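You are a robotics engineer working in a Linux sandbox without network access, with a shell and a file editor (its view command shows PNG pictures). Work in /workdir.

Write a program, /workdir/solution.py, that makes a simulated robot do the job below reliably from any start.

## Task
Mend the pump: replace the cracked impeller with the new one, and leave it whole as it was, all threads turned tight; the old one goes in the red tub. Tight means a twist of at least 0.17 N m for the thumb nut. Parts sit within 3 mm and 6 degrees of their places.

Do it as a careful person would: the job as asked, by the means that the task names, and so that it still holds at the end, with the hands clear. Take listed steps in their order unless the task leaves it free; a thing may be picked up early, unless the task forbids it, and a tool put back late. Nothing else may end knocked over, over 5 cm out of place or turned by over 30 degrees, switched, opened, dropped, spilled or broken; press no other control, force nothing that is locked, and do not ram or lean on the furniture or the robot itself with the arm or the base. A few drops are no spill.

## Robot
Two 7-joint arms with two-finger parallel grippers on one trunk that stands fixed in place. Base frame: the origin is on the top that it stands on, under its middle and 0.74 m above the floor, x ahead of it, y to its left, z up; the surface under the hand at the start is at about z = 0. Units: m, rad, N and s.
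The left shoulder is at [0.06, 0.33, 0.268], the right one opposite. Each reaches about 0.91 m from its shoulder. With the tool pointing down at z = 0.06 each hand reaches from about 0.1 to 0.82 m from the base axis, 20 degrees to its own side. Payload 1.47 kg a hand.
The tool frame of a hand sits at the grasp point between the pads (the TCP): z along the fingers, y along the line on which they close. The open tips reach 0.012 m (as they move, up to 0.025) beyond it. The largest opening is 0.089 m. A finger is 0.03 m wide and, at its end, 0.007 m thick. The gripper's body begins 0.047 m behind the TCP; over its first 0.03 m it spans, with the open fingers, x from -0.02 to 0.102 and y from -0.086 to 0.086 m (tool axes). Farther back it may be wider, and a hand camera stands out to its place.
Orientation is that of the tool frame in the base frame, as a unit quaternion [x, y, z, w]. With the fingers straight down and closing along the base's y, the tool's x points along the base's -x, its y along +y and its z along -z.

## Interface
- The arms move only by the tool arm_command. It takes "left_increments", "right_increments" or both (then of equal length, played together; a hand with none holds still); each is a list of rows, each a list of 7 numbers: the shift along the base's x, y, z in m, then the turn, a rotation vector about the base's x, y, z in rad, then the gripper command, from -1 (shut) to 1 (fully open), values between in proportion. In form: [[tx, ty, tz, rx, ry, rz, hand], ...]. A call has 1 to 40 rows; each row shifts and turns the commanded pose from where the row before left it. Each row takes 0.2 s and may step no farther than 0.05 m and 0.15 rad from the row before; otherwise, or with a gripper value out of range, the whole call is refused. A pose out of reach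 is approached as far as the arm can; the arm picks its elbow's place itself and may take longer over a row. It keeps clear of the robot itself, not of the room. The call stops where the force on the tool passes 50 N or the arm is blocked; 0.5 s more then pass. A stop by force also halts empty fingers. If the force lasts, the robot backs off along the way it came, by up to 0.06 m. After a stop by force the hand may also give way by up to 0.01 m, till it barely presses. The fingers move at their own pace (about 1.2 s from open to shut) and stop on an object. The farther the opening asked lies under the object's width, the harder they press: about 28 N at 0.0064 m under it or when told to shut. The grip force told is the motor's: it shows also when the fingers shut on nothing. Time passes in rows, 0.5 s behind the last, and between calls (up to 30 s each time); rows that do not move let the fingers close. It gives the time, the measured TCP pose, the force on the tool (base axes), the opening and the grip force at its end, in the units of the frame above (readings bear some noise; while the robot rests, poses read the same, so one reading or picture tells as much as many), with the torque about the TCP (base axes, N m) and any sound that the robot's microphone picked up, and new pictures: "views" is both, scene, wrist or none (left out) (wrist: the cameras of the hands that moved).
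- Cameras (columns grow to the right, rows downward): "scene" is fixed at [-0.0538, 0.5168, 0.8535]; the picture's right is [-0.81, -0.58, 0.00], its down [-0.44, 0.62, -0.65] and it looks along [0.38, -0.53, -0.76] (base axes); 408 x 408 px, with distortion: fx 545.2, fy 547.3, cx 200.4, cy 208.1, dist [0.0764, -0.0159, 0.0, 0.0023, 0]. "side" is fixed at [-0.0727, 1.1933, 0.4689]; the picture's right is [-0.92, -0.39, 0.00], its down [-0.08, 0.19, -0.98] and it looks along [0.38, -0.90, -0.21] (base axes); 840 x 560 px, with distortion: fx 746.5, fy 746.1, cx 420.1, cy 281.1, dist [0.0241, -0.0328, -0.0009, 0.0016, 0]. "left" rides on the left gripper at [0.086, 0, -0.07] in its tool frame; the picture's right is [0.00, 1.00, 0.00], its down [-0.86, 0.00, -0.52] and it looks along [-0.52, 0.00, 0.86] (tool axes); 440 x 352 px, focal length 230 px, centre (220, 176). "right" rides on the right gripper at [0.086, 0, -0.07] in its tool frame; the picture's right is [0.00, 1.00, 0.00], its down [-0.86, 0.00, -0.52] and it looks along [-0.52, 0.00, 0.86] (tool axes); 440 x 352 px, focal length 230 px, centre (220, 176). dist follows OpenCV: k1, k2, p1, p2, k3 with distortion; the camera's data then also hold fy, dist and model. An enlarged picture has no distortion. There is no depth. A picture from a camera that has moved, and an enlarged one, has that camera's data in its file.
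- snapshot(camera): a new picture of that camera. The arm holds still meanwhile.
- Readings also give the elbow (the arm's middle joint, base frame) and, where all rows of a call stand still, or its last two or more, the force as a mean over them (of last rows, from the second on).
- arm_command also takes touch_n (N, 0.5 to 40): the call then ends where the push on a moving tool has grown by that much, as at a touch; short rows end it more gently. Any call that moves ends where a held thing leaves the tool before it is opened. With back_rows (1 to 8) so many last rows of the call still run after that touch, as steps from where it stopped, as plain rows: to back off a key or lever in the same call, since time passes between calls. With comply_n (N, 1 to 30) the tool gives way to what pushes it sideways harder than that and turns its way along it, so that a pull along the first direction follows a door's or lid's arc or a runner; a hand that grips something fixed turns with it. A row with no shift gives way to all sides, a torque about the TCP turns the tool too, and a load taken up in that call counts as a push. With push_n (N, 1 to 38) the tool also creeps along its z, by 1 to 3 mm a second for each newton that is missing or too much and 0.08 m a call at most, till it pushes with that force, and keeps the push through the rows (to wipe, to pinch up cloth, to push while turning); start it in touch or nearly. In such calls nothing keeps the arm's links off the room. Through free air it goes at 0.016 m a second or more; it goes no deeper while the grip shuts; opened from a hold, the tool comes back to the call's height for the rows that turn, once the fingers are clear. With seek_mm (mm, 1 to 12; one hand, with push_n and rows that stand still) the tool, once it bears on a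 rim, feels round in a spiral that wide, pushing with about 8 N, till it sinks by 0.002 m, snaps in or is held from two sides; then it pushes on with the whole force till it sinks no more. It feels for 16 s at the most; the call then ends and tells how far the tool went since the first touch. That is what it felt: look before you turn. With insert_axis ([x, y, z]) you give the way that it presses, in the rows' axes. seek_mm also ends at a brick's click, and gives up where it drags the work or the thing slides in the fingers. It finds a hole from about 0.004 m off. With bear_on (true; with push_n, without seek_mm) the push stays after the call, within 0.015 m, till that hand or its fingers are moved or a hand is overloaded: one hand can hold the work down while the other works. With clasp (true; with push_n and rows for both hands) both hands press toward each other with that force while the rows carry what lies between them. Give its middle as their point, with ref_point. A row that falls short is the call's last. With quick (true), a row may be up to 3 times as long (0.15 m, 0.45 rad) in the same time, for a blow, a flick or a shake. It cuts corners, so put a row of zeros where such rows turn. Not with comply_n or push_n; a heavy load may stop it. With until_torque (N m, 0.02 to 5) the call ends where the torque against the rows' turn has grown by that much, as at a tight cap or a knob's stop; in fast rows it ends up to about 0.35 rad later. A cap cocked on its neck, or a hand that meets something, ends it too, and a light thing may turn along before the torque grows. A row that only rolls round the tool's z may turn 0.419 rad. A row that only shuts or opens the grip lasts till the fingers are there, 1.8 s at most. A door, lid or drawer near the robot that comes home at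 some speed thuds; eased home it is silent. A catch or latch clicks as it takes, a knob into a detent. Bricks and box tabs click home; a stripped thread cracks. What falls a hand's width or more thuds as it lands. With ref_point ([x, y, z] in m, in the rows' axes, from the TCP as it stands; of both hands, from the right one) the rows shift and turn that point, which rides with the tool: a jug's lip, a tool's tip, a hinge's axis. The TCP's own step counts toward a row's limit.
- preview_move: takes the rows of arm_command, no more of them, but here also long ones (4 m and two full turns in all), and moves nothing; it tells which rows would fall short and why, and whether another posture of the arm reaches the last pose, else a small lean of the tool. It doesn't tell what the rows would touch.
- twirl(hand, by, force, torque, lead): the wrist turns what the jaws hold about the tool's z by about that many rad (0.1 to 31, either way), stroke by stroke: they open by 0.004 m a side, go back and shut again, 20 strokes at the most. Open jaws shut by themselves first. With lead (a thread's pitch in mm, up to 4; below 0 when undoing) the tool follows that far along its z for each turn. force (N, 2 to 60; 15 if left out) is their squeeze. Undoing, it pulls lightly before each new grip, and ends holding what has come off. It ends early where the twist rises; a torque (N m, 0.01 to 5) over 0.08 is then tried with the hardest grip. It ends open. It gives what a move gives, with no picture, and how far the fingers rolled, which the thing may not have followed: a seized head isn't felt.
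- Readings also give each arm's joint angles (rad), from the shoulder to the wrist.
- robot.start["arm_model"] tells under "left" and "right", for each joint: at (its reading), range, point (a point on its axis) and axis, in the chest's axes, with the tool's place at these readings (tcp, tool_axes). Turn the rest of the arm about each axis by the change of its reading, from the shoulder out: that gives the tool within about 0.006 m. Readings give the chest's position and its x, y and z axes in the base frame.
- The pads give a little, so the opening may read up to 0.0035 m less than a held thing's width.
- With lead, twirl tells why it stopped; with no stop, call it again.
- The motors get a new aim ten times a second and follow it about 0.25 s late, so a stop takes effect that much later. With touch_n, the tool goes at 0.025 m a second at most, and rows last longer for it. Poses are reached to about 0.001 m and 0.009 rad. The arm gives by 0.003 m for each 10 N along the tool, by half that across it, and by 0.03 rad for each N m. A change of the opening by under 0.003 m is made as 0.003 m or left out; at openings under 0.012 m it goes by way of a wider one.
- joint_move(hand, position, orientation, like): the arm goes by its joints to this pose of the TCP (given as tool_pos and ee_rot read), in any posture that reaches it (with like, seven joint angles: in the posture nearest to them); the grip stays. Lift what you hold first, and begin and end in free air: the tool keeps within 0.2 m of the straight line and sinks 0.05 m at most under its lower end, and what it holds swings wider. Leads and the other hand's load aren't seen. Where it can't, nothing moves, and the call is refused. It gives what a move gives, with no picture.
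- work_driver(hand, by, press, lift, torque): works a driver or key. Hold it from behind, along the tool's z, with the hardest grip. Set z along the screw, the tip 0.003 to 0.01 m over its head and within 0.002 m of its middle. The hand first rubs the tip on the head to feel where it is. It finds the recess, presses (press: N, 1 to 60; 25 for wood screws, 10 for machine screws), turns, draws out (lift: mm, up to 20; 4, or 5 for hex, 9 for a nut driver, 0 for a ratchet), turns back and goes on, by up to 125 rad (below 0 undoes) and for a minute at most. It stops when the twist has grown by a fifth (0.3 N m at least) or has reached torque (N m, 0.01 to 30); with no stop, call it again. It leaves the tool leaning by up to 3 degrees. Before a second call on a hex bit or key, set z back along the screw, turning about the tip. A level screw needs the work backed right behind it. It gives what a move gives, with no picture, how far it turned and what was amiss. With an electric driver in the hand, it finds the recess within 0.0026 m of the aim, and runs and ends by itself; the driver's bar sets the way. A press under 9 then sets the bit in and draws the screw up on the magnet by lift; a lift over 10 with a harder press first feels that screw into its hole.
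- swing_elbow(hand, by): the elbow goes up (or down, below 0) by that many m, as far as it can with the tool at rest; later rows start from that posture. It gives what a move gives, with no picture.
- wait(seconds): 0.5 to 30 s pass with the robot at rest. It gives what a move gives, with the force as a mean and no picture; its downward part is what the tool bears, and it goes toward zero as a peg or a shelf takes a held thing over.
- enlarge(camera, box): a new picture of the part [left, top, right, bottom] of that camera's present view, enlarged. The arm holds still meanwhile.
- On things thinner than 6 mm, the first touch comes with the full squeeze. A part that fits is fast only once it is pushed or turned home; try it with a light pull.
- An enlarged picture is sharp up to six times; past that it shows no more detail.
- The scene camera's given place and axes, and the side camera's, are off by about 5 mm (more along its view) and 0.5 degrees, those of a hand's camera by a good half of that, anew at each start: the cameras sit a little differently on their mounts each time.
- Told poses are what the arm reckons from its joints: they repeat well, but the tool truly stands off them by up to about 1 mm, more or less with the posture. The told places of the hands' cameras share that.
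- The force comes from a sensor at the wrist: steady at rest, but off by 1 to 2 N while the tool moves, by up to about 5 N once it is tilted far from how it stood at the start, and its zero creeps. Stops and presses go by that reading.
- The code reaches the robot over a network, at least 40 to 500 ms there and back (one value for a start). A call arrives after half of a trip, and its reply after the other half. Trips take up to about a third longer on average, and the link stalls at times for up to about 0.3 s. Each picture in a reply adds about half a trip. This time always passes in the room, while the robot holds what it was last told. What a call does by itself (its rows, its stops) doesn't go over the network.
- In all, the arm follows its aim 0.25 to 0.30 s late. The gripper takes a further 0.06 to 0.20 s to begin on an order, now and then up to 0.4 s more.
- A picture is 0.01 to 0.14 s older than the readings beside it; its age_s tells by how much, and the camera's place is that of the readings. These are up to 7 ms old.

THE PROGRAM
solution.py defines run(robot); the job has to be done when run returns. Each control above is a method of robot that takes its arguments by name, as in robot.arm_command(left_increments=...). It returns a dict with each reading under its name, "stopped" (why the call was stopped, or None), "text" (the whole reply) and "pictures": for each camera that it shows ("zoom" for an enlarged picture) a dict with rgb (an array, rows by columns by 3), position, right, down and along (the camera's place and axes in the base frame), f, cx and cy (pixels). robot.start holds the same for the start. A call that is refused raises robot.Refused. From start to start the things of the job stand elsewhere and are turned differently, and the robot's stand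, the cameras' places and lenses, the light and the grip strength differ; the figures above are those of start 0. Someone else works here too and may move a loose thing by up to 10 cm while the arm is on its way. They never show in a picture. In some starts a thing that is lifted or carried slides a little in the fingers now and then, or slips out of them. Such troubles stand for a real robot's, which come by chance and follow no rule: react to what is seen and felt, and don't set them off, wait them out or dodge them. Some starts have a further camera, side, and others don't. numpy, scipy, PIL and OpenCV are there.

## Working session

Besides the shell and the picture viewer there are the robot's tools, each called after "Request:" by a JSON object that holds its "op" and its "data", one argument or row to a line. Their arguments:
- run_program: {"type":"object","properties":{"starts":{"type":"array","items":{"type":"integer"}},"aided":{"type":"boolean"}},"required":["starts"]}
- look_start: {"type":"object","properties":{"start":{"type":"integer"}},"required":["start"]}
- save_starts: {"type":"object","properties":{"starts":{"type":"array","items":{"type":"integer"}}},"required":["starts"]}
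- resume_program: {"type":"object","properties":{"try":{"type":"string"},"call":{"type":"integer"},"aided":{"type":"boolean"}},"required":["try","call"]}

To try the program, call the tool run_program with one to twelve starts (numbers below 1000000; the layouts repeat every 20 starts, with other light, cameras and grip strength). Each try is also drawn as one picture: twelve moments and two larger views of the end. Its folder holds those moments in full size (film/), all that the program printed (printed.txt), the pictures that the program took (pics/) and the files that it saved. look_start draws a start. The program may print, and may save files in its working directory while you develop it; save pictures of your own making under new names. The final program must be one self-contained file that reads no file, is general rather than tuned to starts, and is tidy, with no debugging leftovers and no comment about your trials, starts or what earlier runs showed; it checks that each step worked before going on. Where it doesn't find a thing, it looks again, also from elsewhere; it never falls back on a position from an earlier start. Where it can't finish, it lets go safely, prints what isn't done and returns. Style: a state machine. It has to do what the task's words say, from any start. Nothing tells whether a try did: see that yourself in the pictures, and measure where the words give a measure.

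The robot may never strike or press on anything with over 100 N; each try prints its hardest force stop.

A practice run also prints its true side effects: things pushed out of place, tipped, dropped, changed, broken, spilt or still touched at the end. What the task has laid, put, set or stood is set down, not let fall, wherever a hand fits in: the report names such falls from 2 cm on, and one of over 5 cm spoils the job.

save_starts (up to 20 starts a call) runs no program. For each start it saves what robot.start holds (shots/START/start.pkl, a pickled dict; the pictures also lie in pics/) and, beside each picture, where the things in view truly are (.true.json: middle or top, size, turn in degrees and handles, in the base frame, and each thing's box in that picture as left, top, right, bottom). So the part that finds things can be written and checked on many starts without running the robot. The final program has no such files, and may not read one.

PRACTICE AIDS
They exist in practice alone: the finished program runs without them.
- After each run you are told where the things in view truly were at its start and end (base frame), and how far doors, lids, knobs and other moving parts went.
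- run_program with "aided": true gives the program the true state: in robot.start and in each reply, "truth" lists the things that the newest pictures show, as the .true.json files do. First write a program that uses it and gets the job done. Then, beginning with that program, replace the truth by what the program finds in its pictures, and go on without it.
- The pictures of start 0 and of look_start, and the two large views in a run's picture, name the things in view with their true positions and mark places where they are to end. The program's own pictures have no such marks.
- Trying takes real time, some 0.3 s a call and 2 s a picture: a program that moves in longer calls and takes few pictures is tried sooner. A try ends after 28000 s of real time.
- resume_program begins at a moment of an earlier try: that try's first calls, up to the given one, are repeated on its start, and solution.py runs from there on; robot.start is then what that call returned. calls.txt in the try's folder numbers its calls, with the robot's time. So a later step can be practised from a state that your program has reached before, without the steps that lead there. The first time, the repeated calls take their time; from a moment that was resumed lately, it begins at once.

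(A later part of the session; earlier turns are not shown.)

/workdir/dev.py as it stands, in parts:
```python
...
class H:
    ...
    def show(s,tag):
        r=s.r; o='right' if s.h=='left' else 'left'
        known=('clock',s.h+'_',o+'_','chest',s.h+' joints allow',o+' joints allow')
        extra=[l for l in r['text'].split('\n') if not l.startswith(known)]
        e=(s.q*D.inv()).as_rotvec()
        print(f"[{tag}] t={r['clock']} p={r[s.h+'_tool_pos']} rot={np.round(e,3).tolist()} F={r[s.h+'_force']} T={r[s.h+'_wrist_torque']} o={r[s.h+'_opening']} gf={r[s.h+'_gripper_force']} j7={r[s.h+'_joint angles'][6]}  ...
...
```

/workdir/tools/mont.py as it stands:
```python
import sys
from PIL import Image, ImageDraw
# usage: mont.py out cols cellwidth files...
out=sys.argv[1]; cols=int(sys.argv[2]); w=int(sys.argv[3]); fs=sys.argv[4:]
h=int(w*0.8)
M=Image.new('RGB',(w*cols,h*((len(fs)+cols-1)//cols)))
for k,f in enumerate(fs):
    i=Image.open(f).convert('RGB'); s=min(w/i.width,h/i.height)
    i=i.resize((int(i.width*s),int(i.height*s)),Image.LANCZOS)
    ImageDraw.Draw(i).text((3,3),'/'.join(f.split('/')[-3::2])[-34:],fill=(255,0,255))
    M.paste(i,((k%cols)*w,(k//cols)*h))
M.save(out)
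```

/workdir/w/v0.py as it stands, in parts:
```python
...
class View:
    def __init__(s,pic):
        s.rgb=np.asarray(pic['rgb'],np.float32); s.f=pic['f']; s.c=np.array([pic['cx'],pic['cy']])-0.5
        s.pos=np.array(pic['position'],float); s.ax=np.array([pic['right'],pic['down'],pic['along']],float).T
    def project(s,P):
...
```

```bash
cd /workdir; for s in 1 4 5 11 13 15; do echo == $s; head -2 runs/012_start$s/log.txt | cut -c1-330; done; grep -h -A1 -E '^\[(survey|pump)' runs/012_start1/log.txt | sed 's/F=.*j7/ j7/' | cut -c1-200; grep -h -E 'reach|short' runs/012*/log.txt | cut -c1-100,180-400 | head; grep -E '^(up|side|integ)' runs/012_start5/log.txt;  grep -E '^(up|side|integ)' runs/012_start4/log.txt | head -14
```

```text
== 1
[joint_move 4s] t=6.9 p=[0.3001, 0.4996, 0.4201] rot=[0.004, -0.002, 0.002] F=[0.0, -0.1, 0.2] T=[0.02, 0.0, 0.01] o=0.0889 gf=0.0 j7=-2.92 st= 
[0.918, -1.03, -0.656, 1.929, -0.63, 2.044, -2.92] [-0.0539, 0.5319, 0.455]
== 4
[joint_move 1s] t=1.6 p=[0.2994, 0.5003, 0.42] rot=[0.002, -0.002, -0.002] F=[0.4, -0.2, -0.7] T=[0.03, 0.05, 0.0] o=0.0887 gf=0.3 j7=-2.925 st= 
[0.916, -1.03, -0.656, 1.927, -0.63, 2.044, -2.925] [-0.0549, 0.532, 0.455]
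== 5
[joint_move 4s] t=7.1 p=[0.2999, 0.5003, 0.4202] rot=[0.0, -0.002, 0.0] F=[0.1, 0.0, 0.4] T=[0.0, 0.01, 0.01] o=0.0889 gf=0.0 j7=-2.923 st= 
[0.918, -1.03, -0.656, 1.925, -0.63, 2.044, -2.923] [-0.054, 0.532, 0.4549]
== 11
[joint_move 1s] t=1.6 p=[0.2998, 0.5005, 0.4198] rot=[-0.004, -0.004, 0.0] F=[0.0, -0.1, 0.2] T=[0.02, 0.01, 0.0] o=0.0888 gf=0.0 j7=-2.908 st= 
[0.939, -1.047, -0.658, 1.925, -0.639, 2.054, -2.908] [-0.0519, 0.5371, 0.451]
== 13
[joint_move 4s] t=7.1 p=[0.2998, 0.4997, 0.4194] rot=[-0.002, 0.0, 0.0] F=[0.1, 0.2, 0.1] T=[-0.03, 0.02, 0.0] o=0.0889 gf=0.1 j7=-2.918 st= 
[0.923, -1.033, -0.658, 1.927, -0.63, 2.046, -2.918] [-0.053, 0.533, 0.4539]
== 15
[joint_move 4s] t=7.1 p=[0.3002, 0.4998, 0.4206] rot=[0.002, -0.002, 0.004] F=[0.1, -0.2, -0.2] T=[0.03, 0.03, 0.0] o=0.0889 gf=0.1 j7=-2.922 st= 
[0.915, -1.026, -0.656, 1.927, -0.628, 2.042, -2.922] [-0.0539, 0.5309, 0.4549]
[survey] t=9.5 p=[0.191, 0.0994, 0.4201] rot=[0.0, 0.0, 0.002]  j7=-1.702 st= 
[2.698, -0.215, -1.243, 1.541, -0.202, 1.669, -1.702]
[survey] t=12.6 p=[0.19, -0.1402, 0.42] rot=[0.002, 0.0, 0.002]  j7=-1.433 st= 
[2.173, -1.016, -0.482, 2.068, -0.447, 1.993, -1.433]
[survey] t=15.8 p=[0.361, 0.0997, 0.4207] rot=[0.002, -0.004, -1.574]  j7=-0.867 st= 
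[1.773, 0.449, -1.208, 1.161, 0.424, 1.789, -0.867]
[survey] t=19.0 p=[0.3607, -0.1005, 0.4199] rot=[0.0, 0.0, -3.108]  j7=0.136 st= 
[2.417, 0.632, -2.258, 1.754, 0.485, 1.792, 0.136]
[pump] t=26.6 p=[0.2248, 0.1998, 0.2406] rot=[0.0, 0.002, -0.002]  j7=-2.114 st= 
[2.051, 0.429, -0.955, 1.639, 0.365, 1.265, -2.114]
[pump] t=27.9 p=[0.2252, 0.1999, 0.185] rot=[-0.002, 0.002, -0.002]  j7=-2.157 st= 
[2.047, 0.487, -0.934, 1.738, 0.428, 1.138, -2.157]
[pump] t=31.1 p=[0.2247, 0.1997, 0.1856] rot=[0.004, 0.004, -1.571]  j7=-0.723 st= 
[2.22, 0.653, -1.204, 1.726, 0.649, 1.222, -0.723]
[pump] t=34.2 p=[0.2242, 0.2, 0.1856] rot=[0.003, 0.0, -3.1]  j7=0.682 st= 
[2.295, 0.871, -1.421, 1.696, 0.88, 1.374, 0.682]
[pump] t=35.4 p=[0.2248, 0.1999, 0.2409] rot=[0.003, 0.003, -3.098]  j7=0.723 st= 
[2.285, 0.805, -1.464, 1.6, 0.803, 1.471, 0.723]
up 0 off [0. 0. 0.] err [ 0.2 -0.1 -0.3] [ 0.4  0.3 -0.4] [ 0.1  0.4 -0.7] [-4. -2. -2.] [-4. -2. -2.]
up 1 off [-0.2  0.1  0.3] err [-0.5 -0.1 -0.1] [0.4 0.  0.1] [ 0.5  0.2 -0.5] [-4. -2. -2.] [-4. -2. -2.]
up 2 off [0.3 0.2 0.4] err [0.5 0.3 0.3] [ 0.7  0.3 -0.5] [ 0.6  0.3 -0.2] [-4. -2. -2.] [-4. -2. -2.]
up 3 off [-0.2 -0.1  0.1] err [ 0.  -0.3 -0.5] [ 0.3 -0.1 -1.3] [ 0.  -0.2 -1.1] [-4. -2. -2.] [-4. -2. -2.]
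side 0 off [0. 0. 0.] err [ 0.2  0.2 -1.4] [ 0.5  0.3 -0.8] [ 0.   0.  -0.9] [-4. -2. -2.] [-2. -2. -2.]
side 1 off [-0.2 -0.2  1.4] err [-0.2 -0.2 -0.5] [-0.4 -0.4  0.2] [-0.6 -0.5 -0.7] [-4. -2. -2.] [-4. -2. -2.]
side 2 off [0.  0.  1.9] err [ 0.2 -0.1  1. ] [0.5 0.3 0.5] [0.1 0.  0.6] [-4. -2. -2.] [-4. -2. -2.]
side 3 off [-0.2  0.1  0.9] err [ 0.  -0.1 -0.4] [ 0.3  0.1 -0.6] [ 0.2 -0.1 -0.2] [-4. -2. -2.] [-4. -2. -2.]
integ [0. 0. 0.] [ 0.2 -0.3 -1.6] [-4. -2. -2.]
integ [-0.2  0.2  1.3] [ 0.2 -0.6 -0.3] [-2. -2. -2.]
integ [-0.3  0.7  1.5] [-0.7  0.3 -0.6] [-2. -2. -2.]
integ [0.2 0.5 2. ] [0.4 0.9 0.3] [-4. -2.  0.]
integ [-0.1 -0.2  1.8] [ 0.5 -0.5  0.5] [-2. -2. -2.]
integ [-0.5  0.2  1.4] [-0.5  0.2  0.3] [-2. -2. -2.]
up 0 off [0. 0. 0.] err [ 0.2 -0.4 -1.5] [-0.3  0.  -2.2] [-0.3 -0.2 -1.6] [-4. -2. -2.] [-4. -2. -2.]
up 1 off [-0.2  0.4  1.5] err [-0.2  0.3 -0.7] [-0.3  0.5 -0.2] [ 0.   0.5 -0.9] [-4. -2. -2.] [-4. -2. -2.]
up 2 off [-0.   0.1  2.2] err [ 0.  -0.2 -0.9] [-0.2  0.1 -0.1] [ 0.1  0.3 -0.8] [-4. -2. -2.] [-4. -2. -2.]
up 3 off [-0.   0.3  3.1] err [0.3 0.4 0.4] [0.2 0.  0.4] [0.  0.1 0.1] [-4. -2. -2.] [-4. -2. -2.]
side 0 off [0. 0. 0.] err [ 0.3  0.1 -2.6] [ 0.2  0.3 -3.2] [ 0.1  0.4 -2.8] [-2. -2. -2.] [-4. -2. -2.]
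side 1 off [-0.3 -0.1  2.6] err [ 0.  -0.1 -0.9] [-0.2  0.  -0.8] [-0.2  0.3 -1.4] [-4. -2. -2.] [-4. -2. -2.]
side 2 off [-0.3 -0.   3.5] err [-0.1  0.  -0.1] [ 0.2  0.2 -0.2] [0.1 0.  0.1] [-4. -2. -2.] [-2. -2. -2.]
side 3 off [-0.2 -0.   3.6] err [ 0.3 -0.2 -0.3] [ 0.6 -0.1  0.4] [-0.1 -0.4 -0.3] [-4. -2. -2.] [-4. -2. -2.]
integ [0. 0. 0.] [-0.1  0.1 -3.6] [-4. -2. -2.]
integ [ 0.1 -0.1  2.9] [-0.2 -0.4 -0.6] [-2. -2. -2.]
integ [0.2 0.2 3.4] [-0.1 -0.5 -0.8] [-2. -2. -2.]
integ [0.3 0.6 4. ] [0.2 0.7 0.2] [-2. -2. -2.]
integ [0.2 0.1 3.8] [0.3 0.6 0.2] [-2. -2. -2.]
integ [-0.1 -0.4  3.7] [ 0.1 -0.3  0.2] [-2. -2. -2.]
up 0 off [0. 0. 0.] err [ 0.9 -1.3 -0.2] [ 0.7 -1.5 -0.4] [ 0.6 -1.2 -0.9] [-2.  0. -2.] [-2.  0. -2.]
up 1 off [-0.9  1.3  0.2] err [ 0.  -0.1 -0.1] [-0.1  0.1 -0.5] [ 0.1 -0.2 -1. ] [-2.  0. -2.] [-2.  0. -2.]
up 2 off [-0.9  1.4  0.3] err [-0.2  0.4 -0.8] [-0.4  0.1 -0.5] [-0.7  0.1 -1.2] [-2.  0. -2.] [-2.  0. -2.]
up 3 off [-0.7  1.   1.1] err [ 0.2 -0.5 -0.1] [-0.1 -0.4 -0.7] [-0.2 -0.4 -0.2] [-2.  0. -2.] [-2.  0. -2.]
side 0 off [0. 0. 0.] err [ 0.5 -0.6 -1.8] [ 0.5 -0.7 -2.3] [ 0.4 -0.9 -1.9] [-2.  0. -2.] [-2.  0. -2.]
side 1 off [-0.5  0.6  1.8] err [-0.4 -0.7  0.3] [-0.2 -0.5 -0.2] [-0.3 -0.8  0.1] [-2.  0. -2.] [-2.  0. -2.]
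side 2 off [-0.1  1.3  1.5] err [0.4 0.5 0.1] [ 0.1  0.3 -0.2] [ 0.2  0.5 -0.9] [-2.  0. -2.] [-2.  0. -2.]
side 3 off [-0.5  0.8  1.4] err [ 0.1 -1.  -0.7] [ 0.3 -0.8 -1. ] [ 0.3 -0.9 -1.5] [-2.  0. -2.] [-2.  0. -2.]
integ [0. 0. 0.] [ 0.9 -0.7 -2.3] [-2.  0. -2.]
integ [-0.7  0.6  1.8] [ 0.  -0.3 -0.3] [ 0. -2. -2.]
integ [-0.7  0.8  2.1] [ 0.1 -0.6 -0.5] [-2.  0. -2.]
integ [-0.8  1.3  2.5] [ 0.2 -0.6 -0.5] [-2.  0. -2.]
integ [-1.   1.8  2.9] [-0.2  0.9  0.7] [ 0. -2. -2.]
integ [-0.8  1.   2.3] [ 0.  -0.6 -0.7] [-2.  0. -2.]
```

View /workdir/runs/012_start1/film.png

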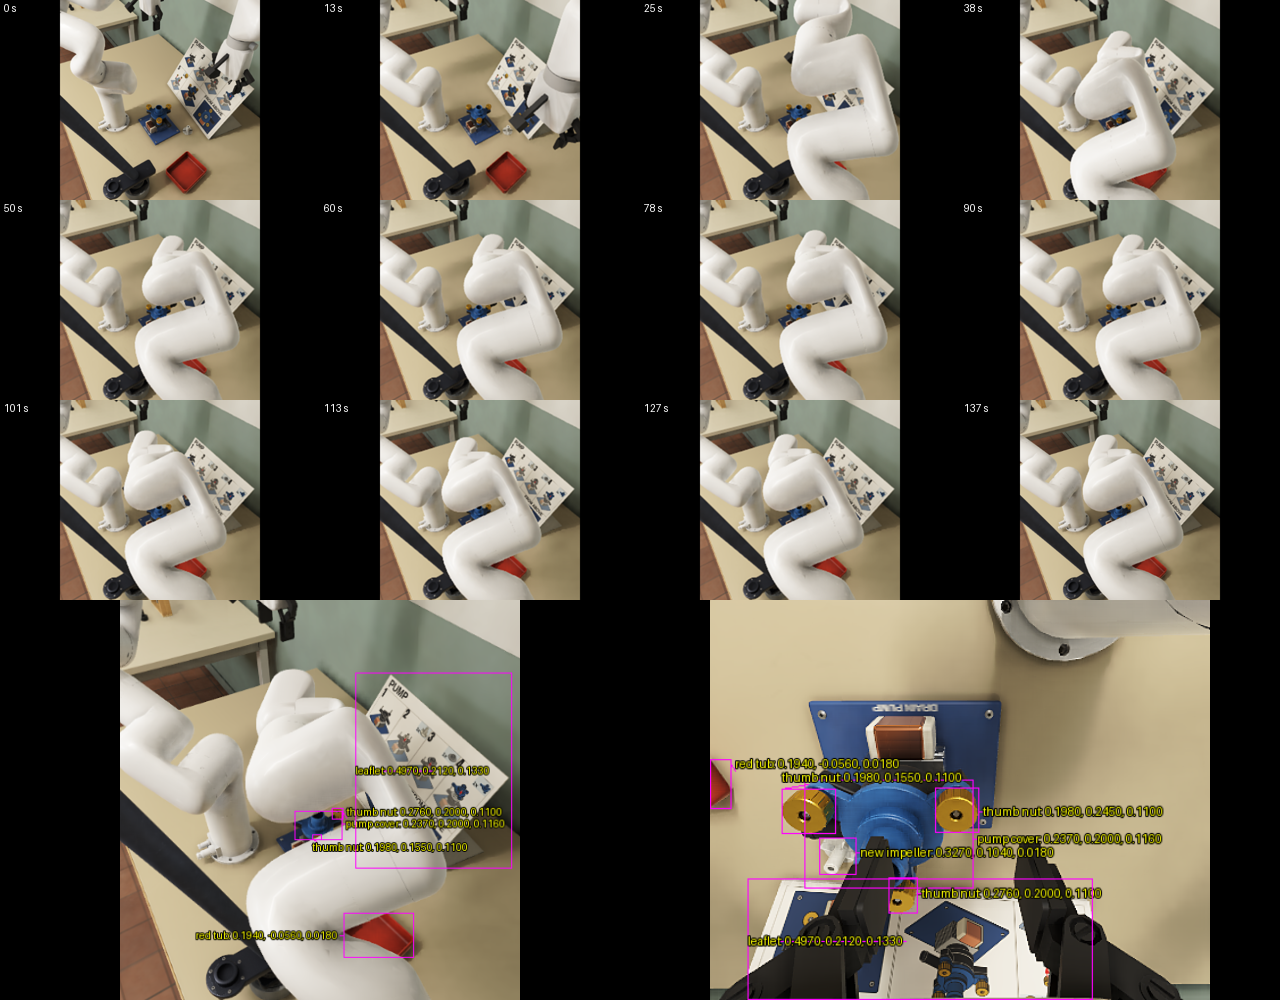

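```bash
cd /workdir; sed -n '30,36p' runs/012_start5/calls.txt | cut -c1-300; ls runs/012_start5; cat > w/v1.py <<'E'
import numpy as np, cv2, pickle, json
from PIL import Image
from scipy.spatial.transform import Rotation
from scipy.optimize import least_squares
MM=0.001
def unit(v): return v/np.linalg.norm(v,axis=-1,keepdims=True)
class Shape:
    def __init__(s,profile):
        s.profile=np.array(profile,float)*MM
        s.radius=s.profile[:,0].max(); s.height=-s.profile[:,1].min()
        s.cell=0.05*MM
        s.solid=np.zeros((int(s.height/s.cell)+3,int(s.radius/s.cell)+3),np.uint8)
        cv2.fillPoly(s.solid,[np.round(np.abs(s.profile)/s.cell+[0,1]).astype(np.int32)],1)
        s.solid=cv2.erode(s.solid,np.ones((3,3),np.uint8))
    def inside(s,p):
        i=np.clip(np.round(-p[...,2]/s.cell)+1,0,s.solid.shape[0]-1).astype(int)
        j=np.minimum(np.round(np.hypot(p[...,0],p[...,1])/s.cell),s.solid.shape[1]-1).astype(int)
        return s.solid[i,j]>0
    def edges(s,eye,depth=1.0,n=72):
        a=np.arange(n)*2*np.pi/n; P=[];T=[]
        for r,z in s.profile:
            if z>=-depth:
                P.append(np.c_[r*np.cos(a),r*np.sin(a),np.full(n,z)]); T.append(np.c_[-np.sin(a),np.cos(a),0*a])
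        P=np.vstack(P);T=np.vstack(T)
        t=np.geomspace(0.2*MM,2*s.radius+s.height,40)
        seen=~s.inside(P[:,None]+t[:,None]*unit(eye-P)[:,None]).any(1)
        return P[seen],T[seen]
NUT=Shape([(3.0,-18),(8,-18),(8,-13),(12.2,-13),(12.2,-0.8),(11.4,0),(3.8,0),(3.0,-0.8)])
COVER=Shape([(11.8,-46),(34,-46),(34,-40),(21,-40),(21,-27),(15,-27),(15,-0.8),(14.2,0),(12.3,0),(11.8,-0.5)])
IMP=Shape([(3.3,-36),(23,-36),(23,-33),(8,-33),(8,-0.6),(7.4,0),(3.8,0),(3.3,-0.5)])
class View:
    def __init__(s,pic,mount=np.zeros(6)):
        s.rgb=np.asarray(pic['rgb'],np.float32); s.f=pic['f']; s.c=np.array([pic['cx'],pic['cy']])-0.5
        s.tpos=np.array(pic['position'],float); s.tax=np.array([pic['right'],pic['down'],pic['along']],float).T
        s.set(mount); s.fields={}
    def set(s,m):
        s.pos=s.tpos+s.tax@m[:3]; s.ax=s.tax@Rotation.from_rotvec(m[3:]).as_matrix()
    def project(s,P):
        q=(np.asarray(P)-s.pos)@s.ax
        return s.c+s.f*q[...,:2]/q[...,2:]
    def on_plane(s,uv,z):
        uv=np.asarray(uv,float)
        d=np.concatenate([(uv-s.c)/s.f,np.ones_like(uv[...,:1])],-1)@s.ax.T
        return s.pos+d*((z-s.pos[2])/d[...,2:])
    def field(s,sig):
        sig=max(0.7,round(sig,1))
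        if sig not in s.fields:
            b=cv2.GaussianBlur(s.rgb,(0,0),sig)
            gx=cv2.Sobel(b,cv2.CV_32F,1,0)/8*sig; gy=cv2.Sobel(b,cv2.CV_32F,0,1)/8*sig
            m=np.sqrt((gx*gx+gy*gy).sum(2))+1e-3; k=1/(m*(m+8))
            s.fields[sig]=np.dstack([(gy*gy-gx*gx).sum(2)*k,-(2*gx*gy).sum(2)*k]).astype(np.float32)
        return s.fields[sig]
    def score(s,P,T,shifts,blur):
        sig=blur*s.f/((P.mean(0)-s.pos)@s.ax[:,2])
        d=unit(s.project(P+1e-4*T)-s.project(P)); w=np.c_[d[:,0]**2-d[:,1]**2,2*d[:,0]*d[:,1]]
        uv=s.project(P[None]+shifts[:,None]).astype(np.float32)
        return (cv2.remap(s.field(sig),uv,None,cv2.INTER_LINEAR)*w).sum(2).mean(1)
def grid(half,step):
    g=np.arange(-round(half/step),round(half/step)+1)*step
    return np.array([(x,y,0) for x in g for y in g])
def locate(v,shape,c,search=0.007):
    c=np.array(c,float)
    for half,step,blur in ((search,0.5*MM,0.45*MM),(0.6*MM,0.1*MM,0.2*MM),(0.1*MM,0.025*MM,0.2*MM)):
        P,T=shape.edges(v.pos-c,2*MM); sh=grid(half,step); sc=v.score(P+c,T,sh,blur); c=c+sh[sc.argmax()]
    return c,sc.max()
def load(f):
    p=json.load(open(f[:-4]+'.json')); p['rgb']=np.array(Image.open(f).convert('RGB')); return p
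def layout(x):
    a=x[2]+np.arange(3)*2*np.pi/3
    return np.vstack([np.c_[x[0]+0.052*np.cos(a),x[1]+0.052*np.sin(a),np.full(3,0.119)],[x[0],x[1],0.139]])
def bundle(obs,x0):
    # obs: (view, index, uv)
    def res(x):
        L=layout(x[6:]); out=[]
        for v,k,uv in obs:
            v.set(x[:6]); out.append((v.on_plane(uv,L[k,2])-L[k])[:2]/(0.2*MM))
        return np.concatenate(out+[x[:3]/(3*MM),x[3:6]/0.005])
    r=least_squares(res,np.r_[np.zeros(6),x0],loss='soft_l1',x_scale=1e-3)
    return r.x,res(r.x)[:-6].reshape(-1,2)*0.2
E
python - <<'E'
import sys,time; sys.path.insert(0,'/workdir/w')
from v1 import *
np.set_printoptions(linewidth=200,suppress=True,precision=2)
for s in (1,4,5,11,13,15):
    d=pickle.load(open(f'runs/012_start{s}/data.pkl','rb')); obs=[]; scs=[]
    E=[e for e in d if e['tag']=='pump']
    px,py=np.round(E[0]['p'][:2]/0.05-[0.48,0])*0.05+[0.024,0]
    t=time.time()
    for e in E:
        v=View(e['pic'])
        for k,c in enumerate(layout([px,py,0])):
            p,sc=locate(v,NUT if k<3 else COVER,c); scs.append(sc)
            if sc>0.25: obs.append((v,k,v.project(p)))
    x,r=bundle(obs,[px,py,0])
    print(s,'%.1fs'%(time.time()-t),'mount',x[:6]*1e3,'pump',(x[6:]-[px,py,0])*1e3,'rms',r.std(0),'minsc',np.min(scs).round(2))
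    if s in(1,5): print(r.T)
E
```

```text
30 46.7 s arm_command
31 47.9 s arm_command
32 49.2 s arm_command
33 50.1 s arm_command
34 51.3 s arm_command
35 52.5 s arm_command
36 53.7 s arm_command
calls.txt
data.pkl
film
film.png
log.txt
pics
printed.txt
solution.py
1 0.8s mount [ 2.03 -1.82 -4.29 -0.73  8.01  2.08] pump [ 0.8   0.09 -0.54] rms [0.11 0.22] minsc 0.38
[[-0.03 -0.2  -0.04  0.15  0.07  0.08  0.05  0.22  0.12 -0.03 -0.02  0.07 -0.03  0.13 -0.02 -0.13 -0.06 -0.05 -0.1  -0.14]
 [ 0.01  0.03 -0.22 -0.13 -0.   -0.04 -0.1  -0.01  0.33  0.59  0.16  0.13 -0.03 -0.54  0.3  -0.12 -0.03 -0.    0.03 -0.09]]
4 0.7s mount [ 2.74  0.54  0.31  0.1  -0.66 -1.15] pump [-1.33 -0.9  -0.97] rms [0.19 0.22] minsc 0.37
5 0.8s mount [-2.01  3.81  6.72 -2.66 -1.15 -0.25] pump [0.11 1.68 1.09] rms [0.35 0.34] minsc 0.34
[[-0.11 -0.32  0.27  0.01  0.1  -0.36  0.2  -0.02  0.85  0.   -0.66 -0.34 -0.09  0.59  0.04  0.66 -0.28  0.01 -0.07  0.12]
 [-0.07  0.32 -0.65 -0.04  0.21  0.82 -0.38  0.44 -0.36 -0.34 -0.06  0.18 -0.1  -0.31  0.44  0.44 -0.08  0.02  0.1  -0.1 ]]
11 0.8s mount [-0.25  0.47 -2.64 -2.1   5.98  2.22] pump [-0.24 -1.04  1.25] rms [0.14 0.2 ] minsc 0.37
13 0.7s mount [ 2.67  1.42 -0.76 -1.    2.63  0.99] pump [0.69 0.54 6.31] rms [0.17 0.22] minsc 0.33
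15 0.7s mount [-0.4  -0.73 -5.39  0.69  2.79  1.66] pump [1.44 1.15 3.66] rms [0.12 0.11] minsc 0.36
```

```bash
cd /workdir; cat > w/col.py <<'E'
import sys; sys.path.insert(0,'/workdir/w')
from v1 import *
import glob
def chroma(rgb):
    l=np.log(cv2.GaussianBlur(rgb,(0,0),0.7)+4); return np.dstack([l[...,0]-l[...,1],l[...,2]-l[...,1],l[...,1]])
np.set_printoptions(linewidth=200,suppress=True,precision=2)
tiles=[]
for f in sorted(glob.glob('runs/01[12]_*/data.pkl')):
    d=[e for e in pickle.load(open(f,'rb')) if e['tag']=='survey' and e.get('hand','right')=='right'][0]
    v=View(d['pic']); c=chroma(v.rgb); t=np.median(c[:210].reshape(-1,3),0); c=c-t
    def at(p):
        u=np.round(v.project(p)).astype(int)
        return c[u[1],u[0]] if 0<=u[0]<440 and 0<=u[1]<352 else None
    o={x['name']:x for x in d['truth'] if 'centre' in x}
    print(f[5:16],'table',t,'imp',at(np.array(o['new impeller']['centre'])*[1,1,0]+[-0.012,0.01,0.003]) if 'new impeller' in o else None,'tub',at(o['red tub']['centre']) if 'red tub' in o else None,'wall',at([0.95,-0.2,0]))
    if '012' in f: tiles.append(np.vstack([v.rgb,np.clip(np.dstack([128+c[...,0]*400,128+c[...,2]*60,128+c[...,1]*400]),0,255)]))
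Image.fromarray(np.hstack(tiles[:4]).astype(np.uint8)).save('/tmp/m.png')
E
python w/col.py
```

```text
011_start0/ table [ 0.08 -0.22  5.08] imp [-0.05  0.16 -0.13] tub [ 1.08 -0.14 -1.08] wall [-0.15  0.1  -0.11]
011_start1/ table [ 0.11 -0.26  5.25] imp [ 0.02 -0.03 -0.14] tub [ 1.08 -0.13 -1.35] wall [-0.15  0.09 -0.05]
011_start10 table [ 0.19 -0.29  4.96] imp [-0.08  0.16  0.19] tub [ 1.13 -0.16 -1.15] wall [-0.17  0.08 -0.08]
011_start11 table [ 0.15 -0.34  5.08] imp [-0.25  0.44 -1.5 ] tub [ 1.12 -0.18 -1.19] wall [-0.06 -0.06 -0.92]
011_start2/ table [ 0.11 -0.25  5.32] imp [-0.04  0.15  0.07] tub [ 1.07 -0.15 -1.13] wall [-0.14  0.1  -0.12]
011_start3/ table [ 0.1  -0.24  5.25] imp [-0.04  0.15 -0.01] tub [ 1.04 -0.18 -1.02] wall [-0.13  0.08 -0.22]
011_start4/ table [ 0.04 -0.21  5.17] imp [-0.05  0.15  0.07] tub [ 0.95 -0.09 -0.89] wall [-0.15  0.12 -0.08]
011_start5/ table [ 0.13 -0.25  5.03] imp [-0.04  0.12 -0.29] tub [ 0.92 -0.01 -0.97] wall [-0.16  0.09 -0.08]
011_start6/ table [ 0.06 -0.21  5.08] imp [-0.07  0.18  0.28] tub [ 1.08 -0.13 -1.14] wall [-0.35  0.52 -0.71]
011_start7/ table [ 0.12 -0.26  4.97] imp [-0.08  0.17  0.26] tub [ 1.09 -0.12 -1.06] wall [-0.15  0.04 -0.44]
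011_start8/ table [ 0.09 -0.31  4.88] imp [-0.06  0.18  0.01] tub [ 1.13 -0.14 -1.56] wall [-0.16  0.12 -0.02]
011_start9/ table [ 0.12 -0.21  4.78] imp [-0.07  0.17  0.24] tub [ 1.11 -0.1  -1.03] wall [-0.18  0.1  -0.09]
012_start1/ table [ 0.1  -0.25  5.37] imp [-0.01  0.06 -0.08] tub [ 1.07 -0.14 -1.1 ] wall [-0.16  0.09 -0.22]
012_start11 table [ 0.12 -0.32  5.23] imp [-0.03  0.12  0.03] tub None wall [-0.04  0.15  0.11]
012_start13 table [ 0.07 -0.2   5.15] imp [-0.06  0.16  0.19] tub None wall [-0.03  0.1  -0.05]
012_start15 table [ 0.1  -0.24  5.12] imp [-0.06  0.16  0.19] tub [ 1.08 -0.15 -1.09] wall [-0.03  0.11  0.02]
012_start4/ table [ 0.03 -0.2   5.16] imp [-0.05  0.13  0.03] tub None wall [-0.05  0.17  0.25]
012_start5/ table [ 0.11 -0.24  5.03] imp [-0.07  0.16  0.08] tub [ 1.05 -0.12 -1.06] wall [-0.16  0.09 -0.18]
```

View /tmp/m.png

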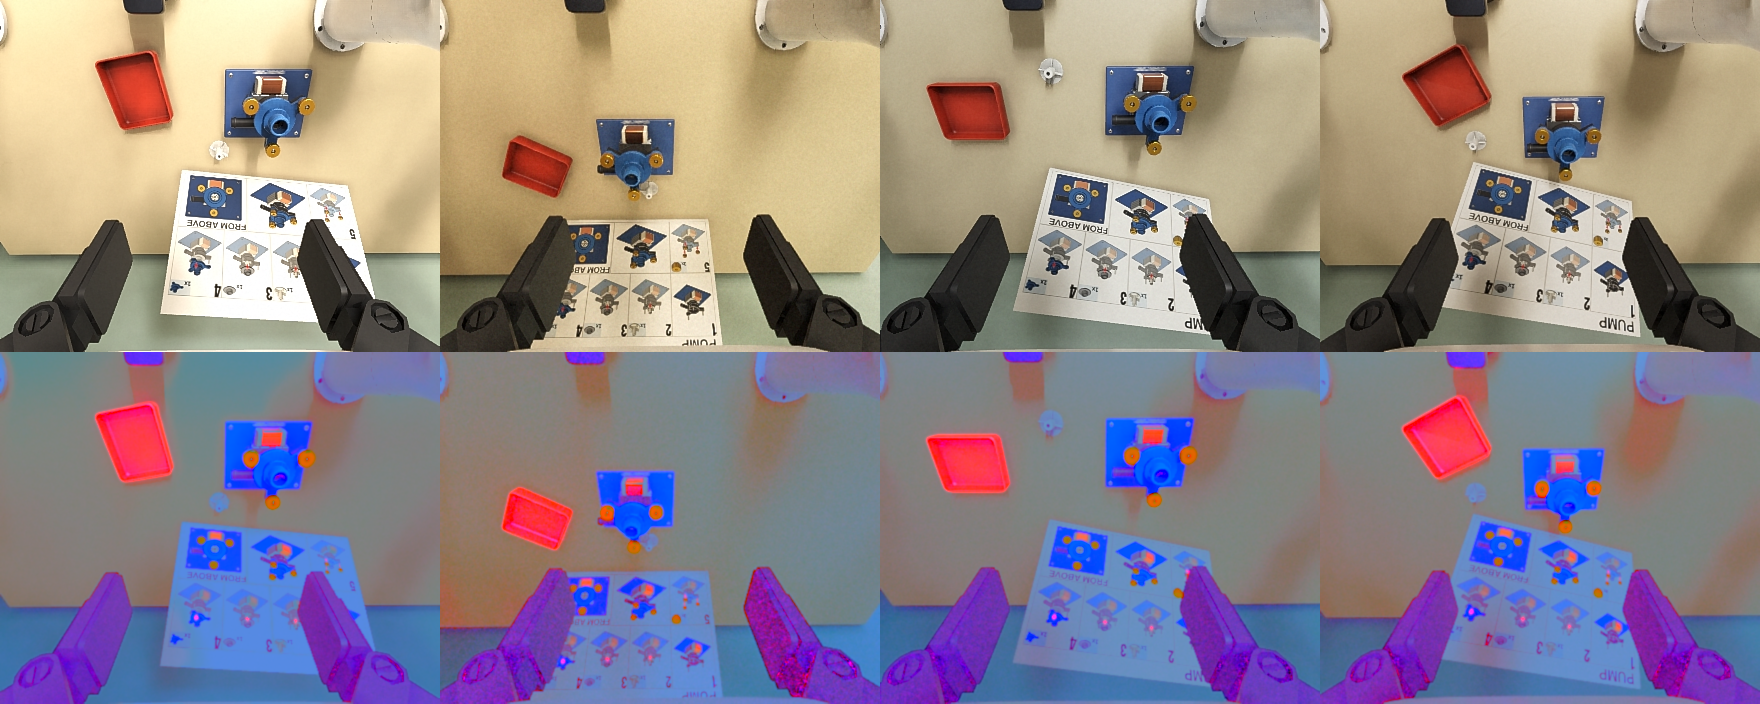

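```bash
cd /workdir; python - <<'E'
import sys; sys.path.insert(0,'/workdir/w')
from v1 import *
tiles=[]
for s in (1,2,3,4,6,9,11,16):
    d=pickle.load(open(f'shots/{s}/start.pkl','rb')); p=d['pictures']['side']; v=View(p)
    im=v.rgb.astype(np.uint8).copy()
    for z in (0,0.05,0.1,0.15):
        for x in (0,0.05,0.1):
            u=v.project([x,0,z]); cv2.circle(im,tuple(np.round(u).astype(int).tolist()),2,(255,0,255),-1)
    u=np.round(v.project([0.05,0,0.1])).astype(int)
    im=cv2.copyMakeBorder(im,200,200,200,200,0)[u[1]+200-120:u[1]+200+120,u[0]+200-130:u[0]+200+130]
    tiles.append(cv2.resize(im,None,fx=1.5,fy=1.5)); print(s,p['position'])
Image.fromarray(np.vstack([np.hstack(tiles[:4]),np.hstack(tiles[4:])])).save('/tmp/m.png')
E
python tools/mont.py /tmp/m2.png 4 400 runs/012_start{1,4,11,15}/pics/009_right.png 2>/dev/null || ls runs/012_start1/pics | grep png
```

```text
1 [-0.0447  0.9032  0.4698]
2 [0.1854 0.9233 0.3623]
3 [ 0.4717 -0.8754  0.453 ]
4 [ 0.141  -0.7866  0.3312]
6 [-0.4447  0.468   0.5701]
9 [0.6188 0.6774 0.3335]
11 [ 0.0144 -0.7577  0.5099]
16 [-0.5234 -0.4487  0.4151]
000_left.png
000_right.png
000_scene.png
000_side.png
004_right.png
007_right.png
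009_right.png
012_right.png
016_right.png
018_zoom.png
020_zoom.png
023_zoom.png
025_zoom.png
027_zoom.png
```

View /tmp/m.png

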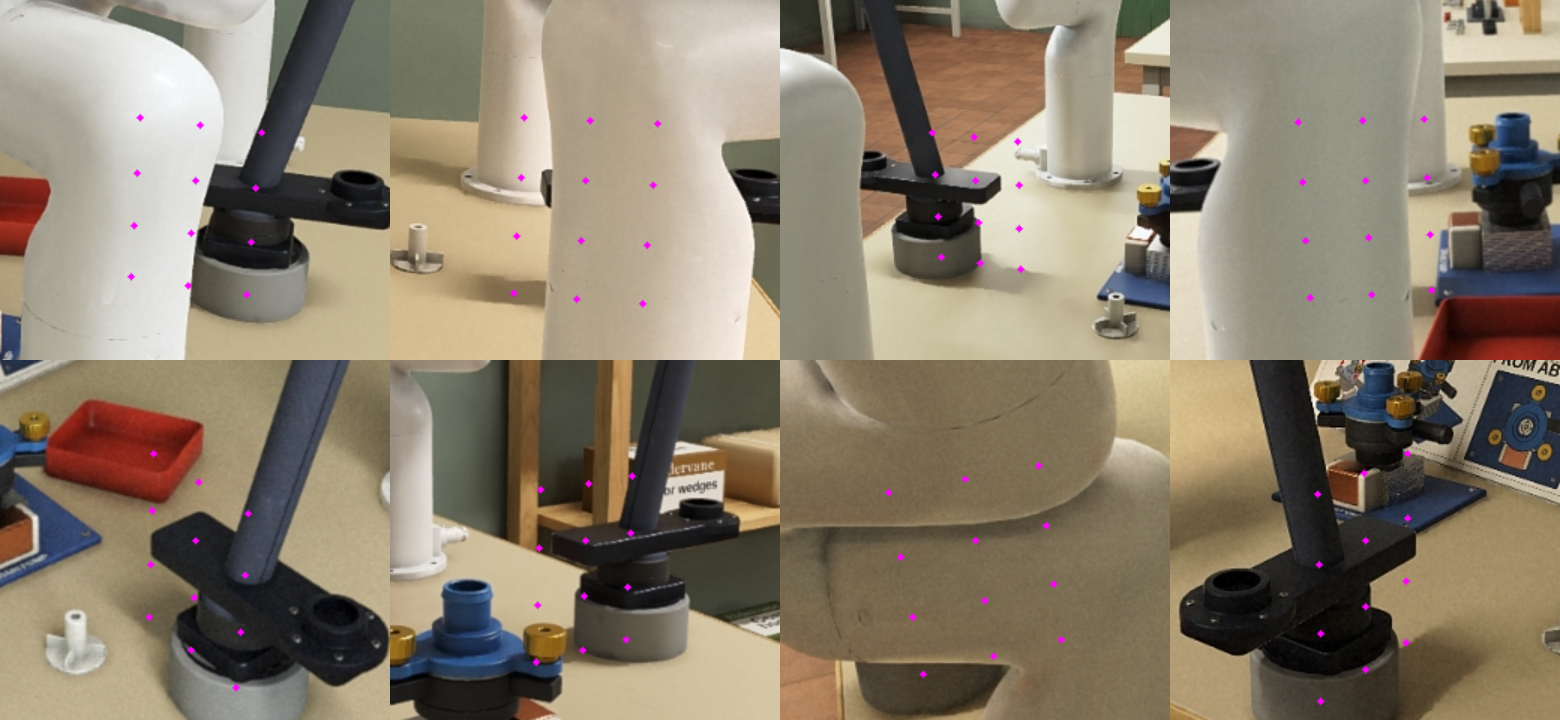

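Create /workdir/prog.py:
```python
"""Mend the pump: swap its cracked impeller for the new one.

The right hand does the work while the left stands aside. Things are found by
colour in the hand camera and measured by fitting their edges. The place of a
part is the middle of its top face. Units are m, rad and N, in the base frame.
"""
import enum
import itertools

import cv2
import numpy as np
from scipy.optimize import least_squares
from scipy.spatial.transform import Rotation

MM = 0.001
TURN = 2 * np.pi
UP = np.array([0.0, 0.0, 1.0])

FULL_OPENING = 0.089
WRIST_LIMIT = 2.85
TRAVEL_HEIGHT = 0.205
SURVEY_HEIGHT = 0.42
HOVER = 0.04

STUD_CIRCLE = 0.052
PITCH = 0.8 * MM
NUT_LOOSE_RISE = 6 * MM
SNUG_TORQUE = 0.08
TIGHT_TORQUE = 0.25
LEAST_TORQUE = 0.20

TUB_SIZE = (0.13, 0.11)
TUB_RIM = 0.035
TUB_FLOOR = 0.004
LEAFLET_WIDTH = 0.42

GOOD_FIT = 0.25
TROUBLES_ALLOWED = 30

SURVEY_POSES = [(0.19, 0.10, 0.0), (0.19, -0.14, 0.0), (0.36, 0.10, -1.57), (0.36, -0.10, -3.1),
                (0.30, -0.30, -1.57), (0.33, 0.18, 0.0), (0.20, 0.0, -3.1), (0.33, 0.10, -4.5)]

# Colour classes: ranges of log(red / green) and log(blue / green), relative to the table.
COLOURS = {
    'table': ((-0.14, 0.14), (-0.22, 0.09)),
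    'pale': ((-0.13, 0.06), (0.06, 0.32)),
    'brass': ((-0.08, 0.45), (-4.0, -0.45)),
    'brown': ((0.10, 0.50), (-1.20, -0.28)),
    'red': ((0.70, 4.0), (-0.60, 0.40)),
    'blue': ((-4.0, -0.40), (0.40, 4.0)),
}


class Trouble(Exception):
    """A step did not work out; the job takes stock and goes on."""


class Hopeless(Exception):
    """The job cannot be finished."""


def unit(vectors):
    return vectors / np.linalg.norm(vectors, axis=-1, keepdims=True)


def heading(angle):
    """The level unit vector at this angle about z."""
    return np.stack([np.cos(angle), np.sin(angle), np.zeros_like(angle)], axis=-1)


def spin(angle):
    return Rotation.from_rotvec([0.0, 0.0, angle])


def wrap(angle, period=TURN):
    return (angle + period / 2) % period - period / 2


def at_height(point, z):
    return np.array([point[0], point[1], z])


def apart(a, b):
    """The level distance between points."""
    return np.linalg.norm(np.asarray(a)[..., :2] - np.asarray(b)[..., :2], axis=-1)


def level_grid(half, step):
    ticks = np.arange(-round(half / step), round(half / step) + 1) * step
    return np.array([(x, y, 0.0) for x in ticks for y in ticks])


def circle(centre, radius, first=0.0, last=TURN, count=72):
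    """Points and tangents of a level arc."""
    angles = first + (np.arange(count) + 0.5) * (last - first) / count
    return centre + radius * heading(angles), heading(angles + TURN / 4)


def line(start, end, count=16):
    """Points and tangents of a straight edge."""
    return np.linspace(start, end, count), np.tile(unit(end - start), (count, 1))


def joined(edges):
    points, tangents = zip(*edges)
    return np.vstack(points), np.vstack(tangents)


# ---------------------------------------------------------------------- parts

class Kind:
    """A sort of part: a turned profile (radius, height over its top, in mm) and how to handle it."""

    CELL = 0.05 * MM

    def __init__(self, profile, radius, width, opening, tcp_above, seat, entry,
                 marks=None, period=None):
        self.profile = np.array(profile, float) * MM
        self.height = -self.profile[:, 1].min()
        self.radius = radius        # of its footprint
        self.width = width          # where it is gripped
        self.opening = opening      # of the fingers on their way round it
        self.tcp_above = tcp_above  # height of the TCP over its top in the grip
        self.seat = seat            # height of its top in the whole pump
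        self.entry = entry          # height of its top where it first meets the pump
        self.marks = marks          # edges that show how it is turned
        self.period = period        # the turn after which it looks the same
        cells = np.round(np.abs(self.profile) / self.CELL + [0, 1]).astype(np.int32)
        solid = np.zeros(cells.max(axis=0)[::-1] + 3, np.uint8)
        cv2.fillPoly(solid, [cells], 1)
        self.solid = cv2.erode(solid, np.ones((3, 3), np.uint8))

    def contains(self, points):
        row = np.clip(1 - points[..., 2] / self.CELL, 0, self.solid.shape[0] - 1)
        column = np.minimum(apart(points, np.zeros(2)) / self.CELL, self.solid.shape[1] - 1)
        return self.solid[np.round(row).astype(int), np.round(column).astype(int)] > 0

    def top_edges(self, eye):
        """The edges round the top face that can be seen from the eye, in the part's frame."""
        points, tangents = joined(circle(z * UP, r) for r, z in self.profile if z > -2 * MM)
        ranges = np.geomspace(0.2 * MM, 0.04, 40)[:, None]
        hidden = self.contains(points[:, None] + ranges * unit(eye - points)[:, None]).any(axis=1)
        return points[~hidden], tangents[~hidden]


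def ear_marks():
    edges = []
    for angle in np.arange(3) * TURN / 3:
        centre = STUD_CIRCLE * heading(angle) - 38 * MM * UP
        edges += [circle(centre, 3.4 * MM, count=24),
                  circle(centre, 11.2 * MM, angle - 1.7, angle + 1.7, 32)]
    return joined(edges)


def vane_marks():
    edges = []
    for angle, side in itertools.product(np.arange(4) * TURN / 4, (-1, 1)):
        flank = side * 1.2 * MM * heading(angle + TURN / 4) - 24 * MM * UP
        edges.append(line(flank + 9 * MM * heading(angle), flank + 22 * MM * heading(angle)))
    return joined(edges)


NUT = Kind([(3.0, -18), (8, -18), (8, -13), (12.2, -13), (12.2, -0.8), (11.4, 0), (3.8, 0),
            (3.0, -0.8)],
           radius=0.013, width=0.0245, opening=0.034, tcp_above=0.012, seat=0.119, entry=0.135)
COVER = Kind([(11.8, -46), (34, -46), (34, -40), (21, -40), (21, -27), (15, -27), (15, -0.8),
              (14.2, 0), (12.3, 0), (11.8, -0.5)],
             radius=0.064, width=0.030, opening=0.046, tcp_above=0.003, seat=0.139, entry=0.163,
             marks=ear_marks(), period=TURN / 3)
PLATE = Kind([(13, -25), (26, -25), (26, -20), (34, -20), (34, -16), (17, -16), (17, -0.6),
              (16.4, 0), (13.5, 0), (13, -0.5)],
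             radius=0.034, width=0.034, opening=0.046, tcp_above=0.013, seat=0.109, entry=0.117)
IMPELLER = Kind([(3.3, -36), (23, -36), (23, -33), (8, -33), (8, -0.6), (7.4, 0), (3.8, 0),
                 (3.3, -0.5)],
                radius=0.023, width=0.016, opening=0.030, tcp_above=0.010, seat=0.106, entry=0.127,
                marks=vane_marks(), period=TURN / 4)


class Where(enum.Enum):
    SEATED = 'in the pump'
    HELD = 'in the hand'
    ASIDE = 'on the table'
    ASTRAY = 'astray'
    IN_TUB = 'in the tub'


class Part:
    def __init__(self, name, kind, colour, where):
        self.name, self.kind, self.colour, self.where = name, kind, colour, where
        self.place = None     # where it was last known to be
        self.turn = 0.0       # how it was turned there
        self.seat = None      # its place in the pump
        self.seat_turn = 0.0
        self.seat_yaw = 0.0   # the hand's yaw when the seat was measured
        self.in_hand = None   # its place in the tool frame while it is held
        self.tight = False


# ------------------------------------------------------------------- pictures

class View:
    """A picture of a hand camera, with the error of the camera's mount taken out."""

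    def __init__(self, picture, mount):
        self.rgb = np.asarray(picture['rgb'], np.float32)
        self.f = picture['f']
        self.centre = np.array([picture['cx'], picture['cy']]) - 0.5
        self.told_eye = np.array(picture['position'], float)
        self.told_axes = np.column_stack([picture[axis] for axis in ('right', 'down', 'along')])
        self.fields = {}
        self.remount(mount)

    def remount(self, mount):
        self.eye = self.told_eye + self.told_axes @ mount[:3]
        self.axes = self.told_axes @ Rotation.from_rotvec(mount[3:]).as_matrix()

    def pixels(self, points):
        local = (np.asarray(points) - self.eye) @ self.axes
        return self.centre + self.f * local[..., :2] / np.maximum(local[..., 2:], 1e-3)

    def on_level(self, pixels, z):
        """Where the rays of these pixels meet the level plane at height z."""
        slope = (np.asarray(pixels, float) - self.centre) / self.f
        rays = np.concatenate([slope, np.ones_like(slope[..., :1])], axis=-1) @ self.axes.T
        return self.eye + rays * (z - self.eye[2]) / np.minimum(rays[..., 2:], -1e-3)

    def pixel_size(self, point):
        return (point - self.eye) @ self.axes[:, 2] / self.f

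    def sample(self, image, points):
        """The image's values at a two-dimensional array of points; zero outside the picture."""
        return cv2.remap(image, self.pixels(points).astype(np.float32), None, cv2.INTER_LINEAR)

    def chroma(self):
        """Per pixel: log(red / green), log(blue / green) and log(green)."""
        red, green, blue = np.log(cv2.GaussianBlur(self.rgb, (0, 0), 0.7) + 4).transpose(2, 0, 1)
        return np.dstack([red - green, blue - green, green])

    def table_colour(self):
        return np.median(self.chroma()[:int(0.6 * len(self.rgb))].reshape(-1, 3), axis=0)

    def mask(self, colour, table):
        def within(name):
            (a0, a1), (b0, b1) = COLOURS[name]
            return ((a0 < chroma[..., 0]) & (chroma[..., 0] < a1)
                    & (b0 < chroma[..., 1]) & (chroma[..., 1] < b1))

        chroma = self.chroma() - table
        lit = chroma[..., 2] > (-0.9 if colour in ('pale', 'table') else -2.2)
        if colour == 'pale':
            bare = (within('table') & lit).astype(np.float32)
            weight = cv2.blur(bare, (91, 91)) + 0.02
            for channel in (0, 1):
                chroma[..., channel] -= cv2.blur(chroma[..., channel] * bare, (91, 91)) / weight
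        return (within(colour) & lit).astype(np.uint8)

    def blobs(self, mask, z):
        """The patches of a mask, largest first: (middle at height z, area, pixels)."""
        kernel = np.ones((3, 3), np.uint8)
        mask = cv2.morphologyEx(cv2.morphologyEx(mask, cv2.MORPH_CLOSE, kernel), cv2.MORPH_OPEN, kernel)
        count, labels, stats, middles = cv2.connectedComponentsWithStats(mask)
        found = []
        for label in range(1, count):
            middle = self.on_level(middles[label], z)
            area = stats[label, cv2.CC_STAT_AREA] * self.pixel_size(middle) ** 2
            if area > 5e-5 and apart(middle, self.eye) < 0.8:
                found.append((middle, area, np.argwhere(labels == label)[:, ::-1]))
        return sorted(found, key=lambda blob: -blob[1])

    def edge_field(self, sigma):
        """Per pixel: the strength of the edge there and its direction, as a doubled angle."""
        sigma = max(0.7, round(float(sigma), 1))
        if sigma not in self.fields:
            smooth = cv2.GaussianBlur(self.rgb, (0, 0), sigma)
            du = cv2.Sobel(smooth, cv2.CV_32F, 1, 0) * sigma / 8
            dv = cv2.Sobel(smooth, cv2.CV_32F, 0, 1) * sigma / 8
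            size = np.sqrt((du * du + dv * dv).sum(axis=2)) + 1e-3
            field = np.dstack([(dv * dv - du * du).sum(axis=2), -2 * (du * dv).sum(axis=2)])
            self.fields[sigma] = (field / (size * (size + 8))[..., None]).astype(np.float32)
        return self.fields[sigma]

    def match(self, points, tangents, shifts, blur):
        """How well the edges lie on edges of the picture (1 at best), for each of the shifts."""
        du, dv = unit(self.pixels(points + 1e-4 * tangents) - self.pixels(points)).T
        field = self.edge_field(blur / self.pixel_size(points.mean(axis=0)))
        seen = self.sample(field, points + shifts[:, None])
        return (seen * np.column_stack([du * du - dv * dv, 2 * du * dv])).sum(axis=2).mean(axis=1)

    def fit_top(self, kind, guess, search):
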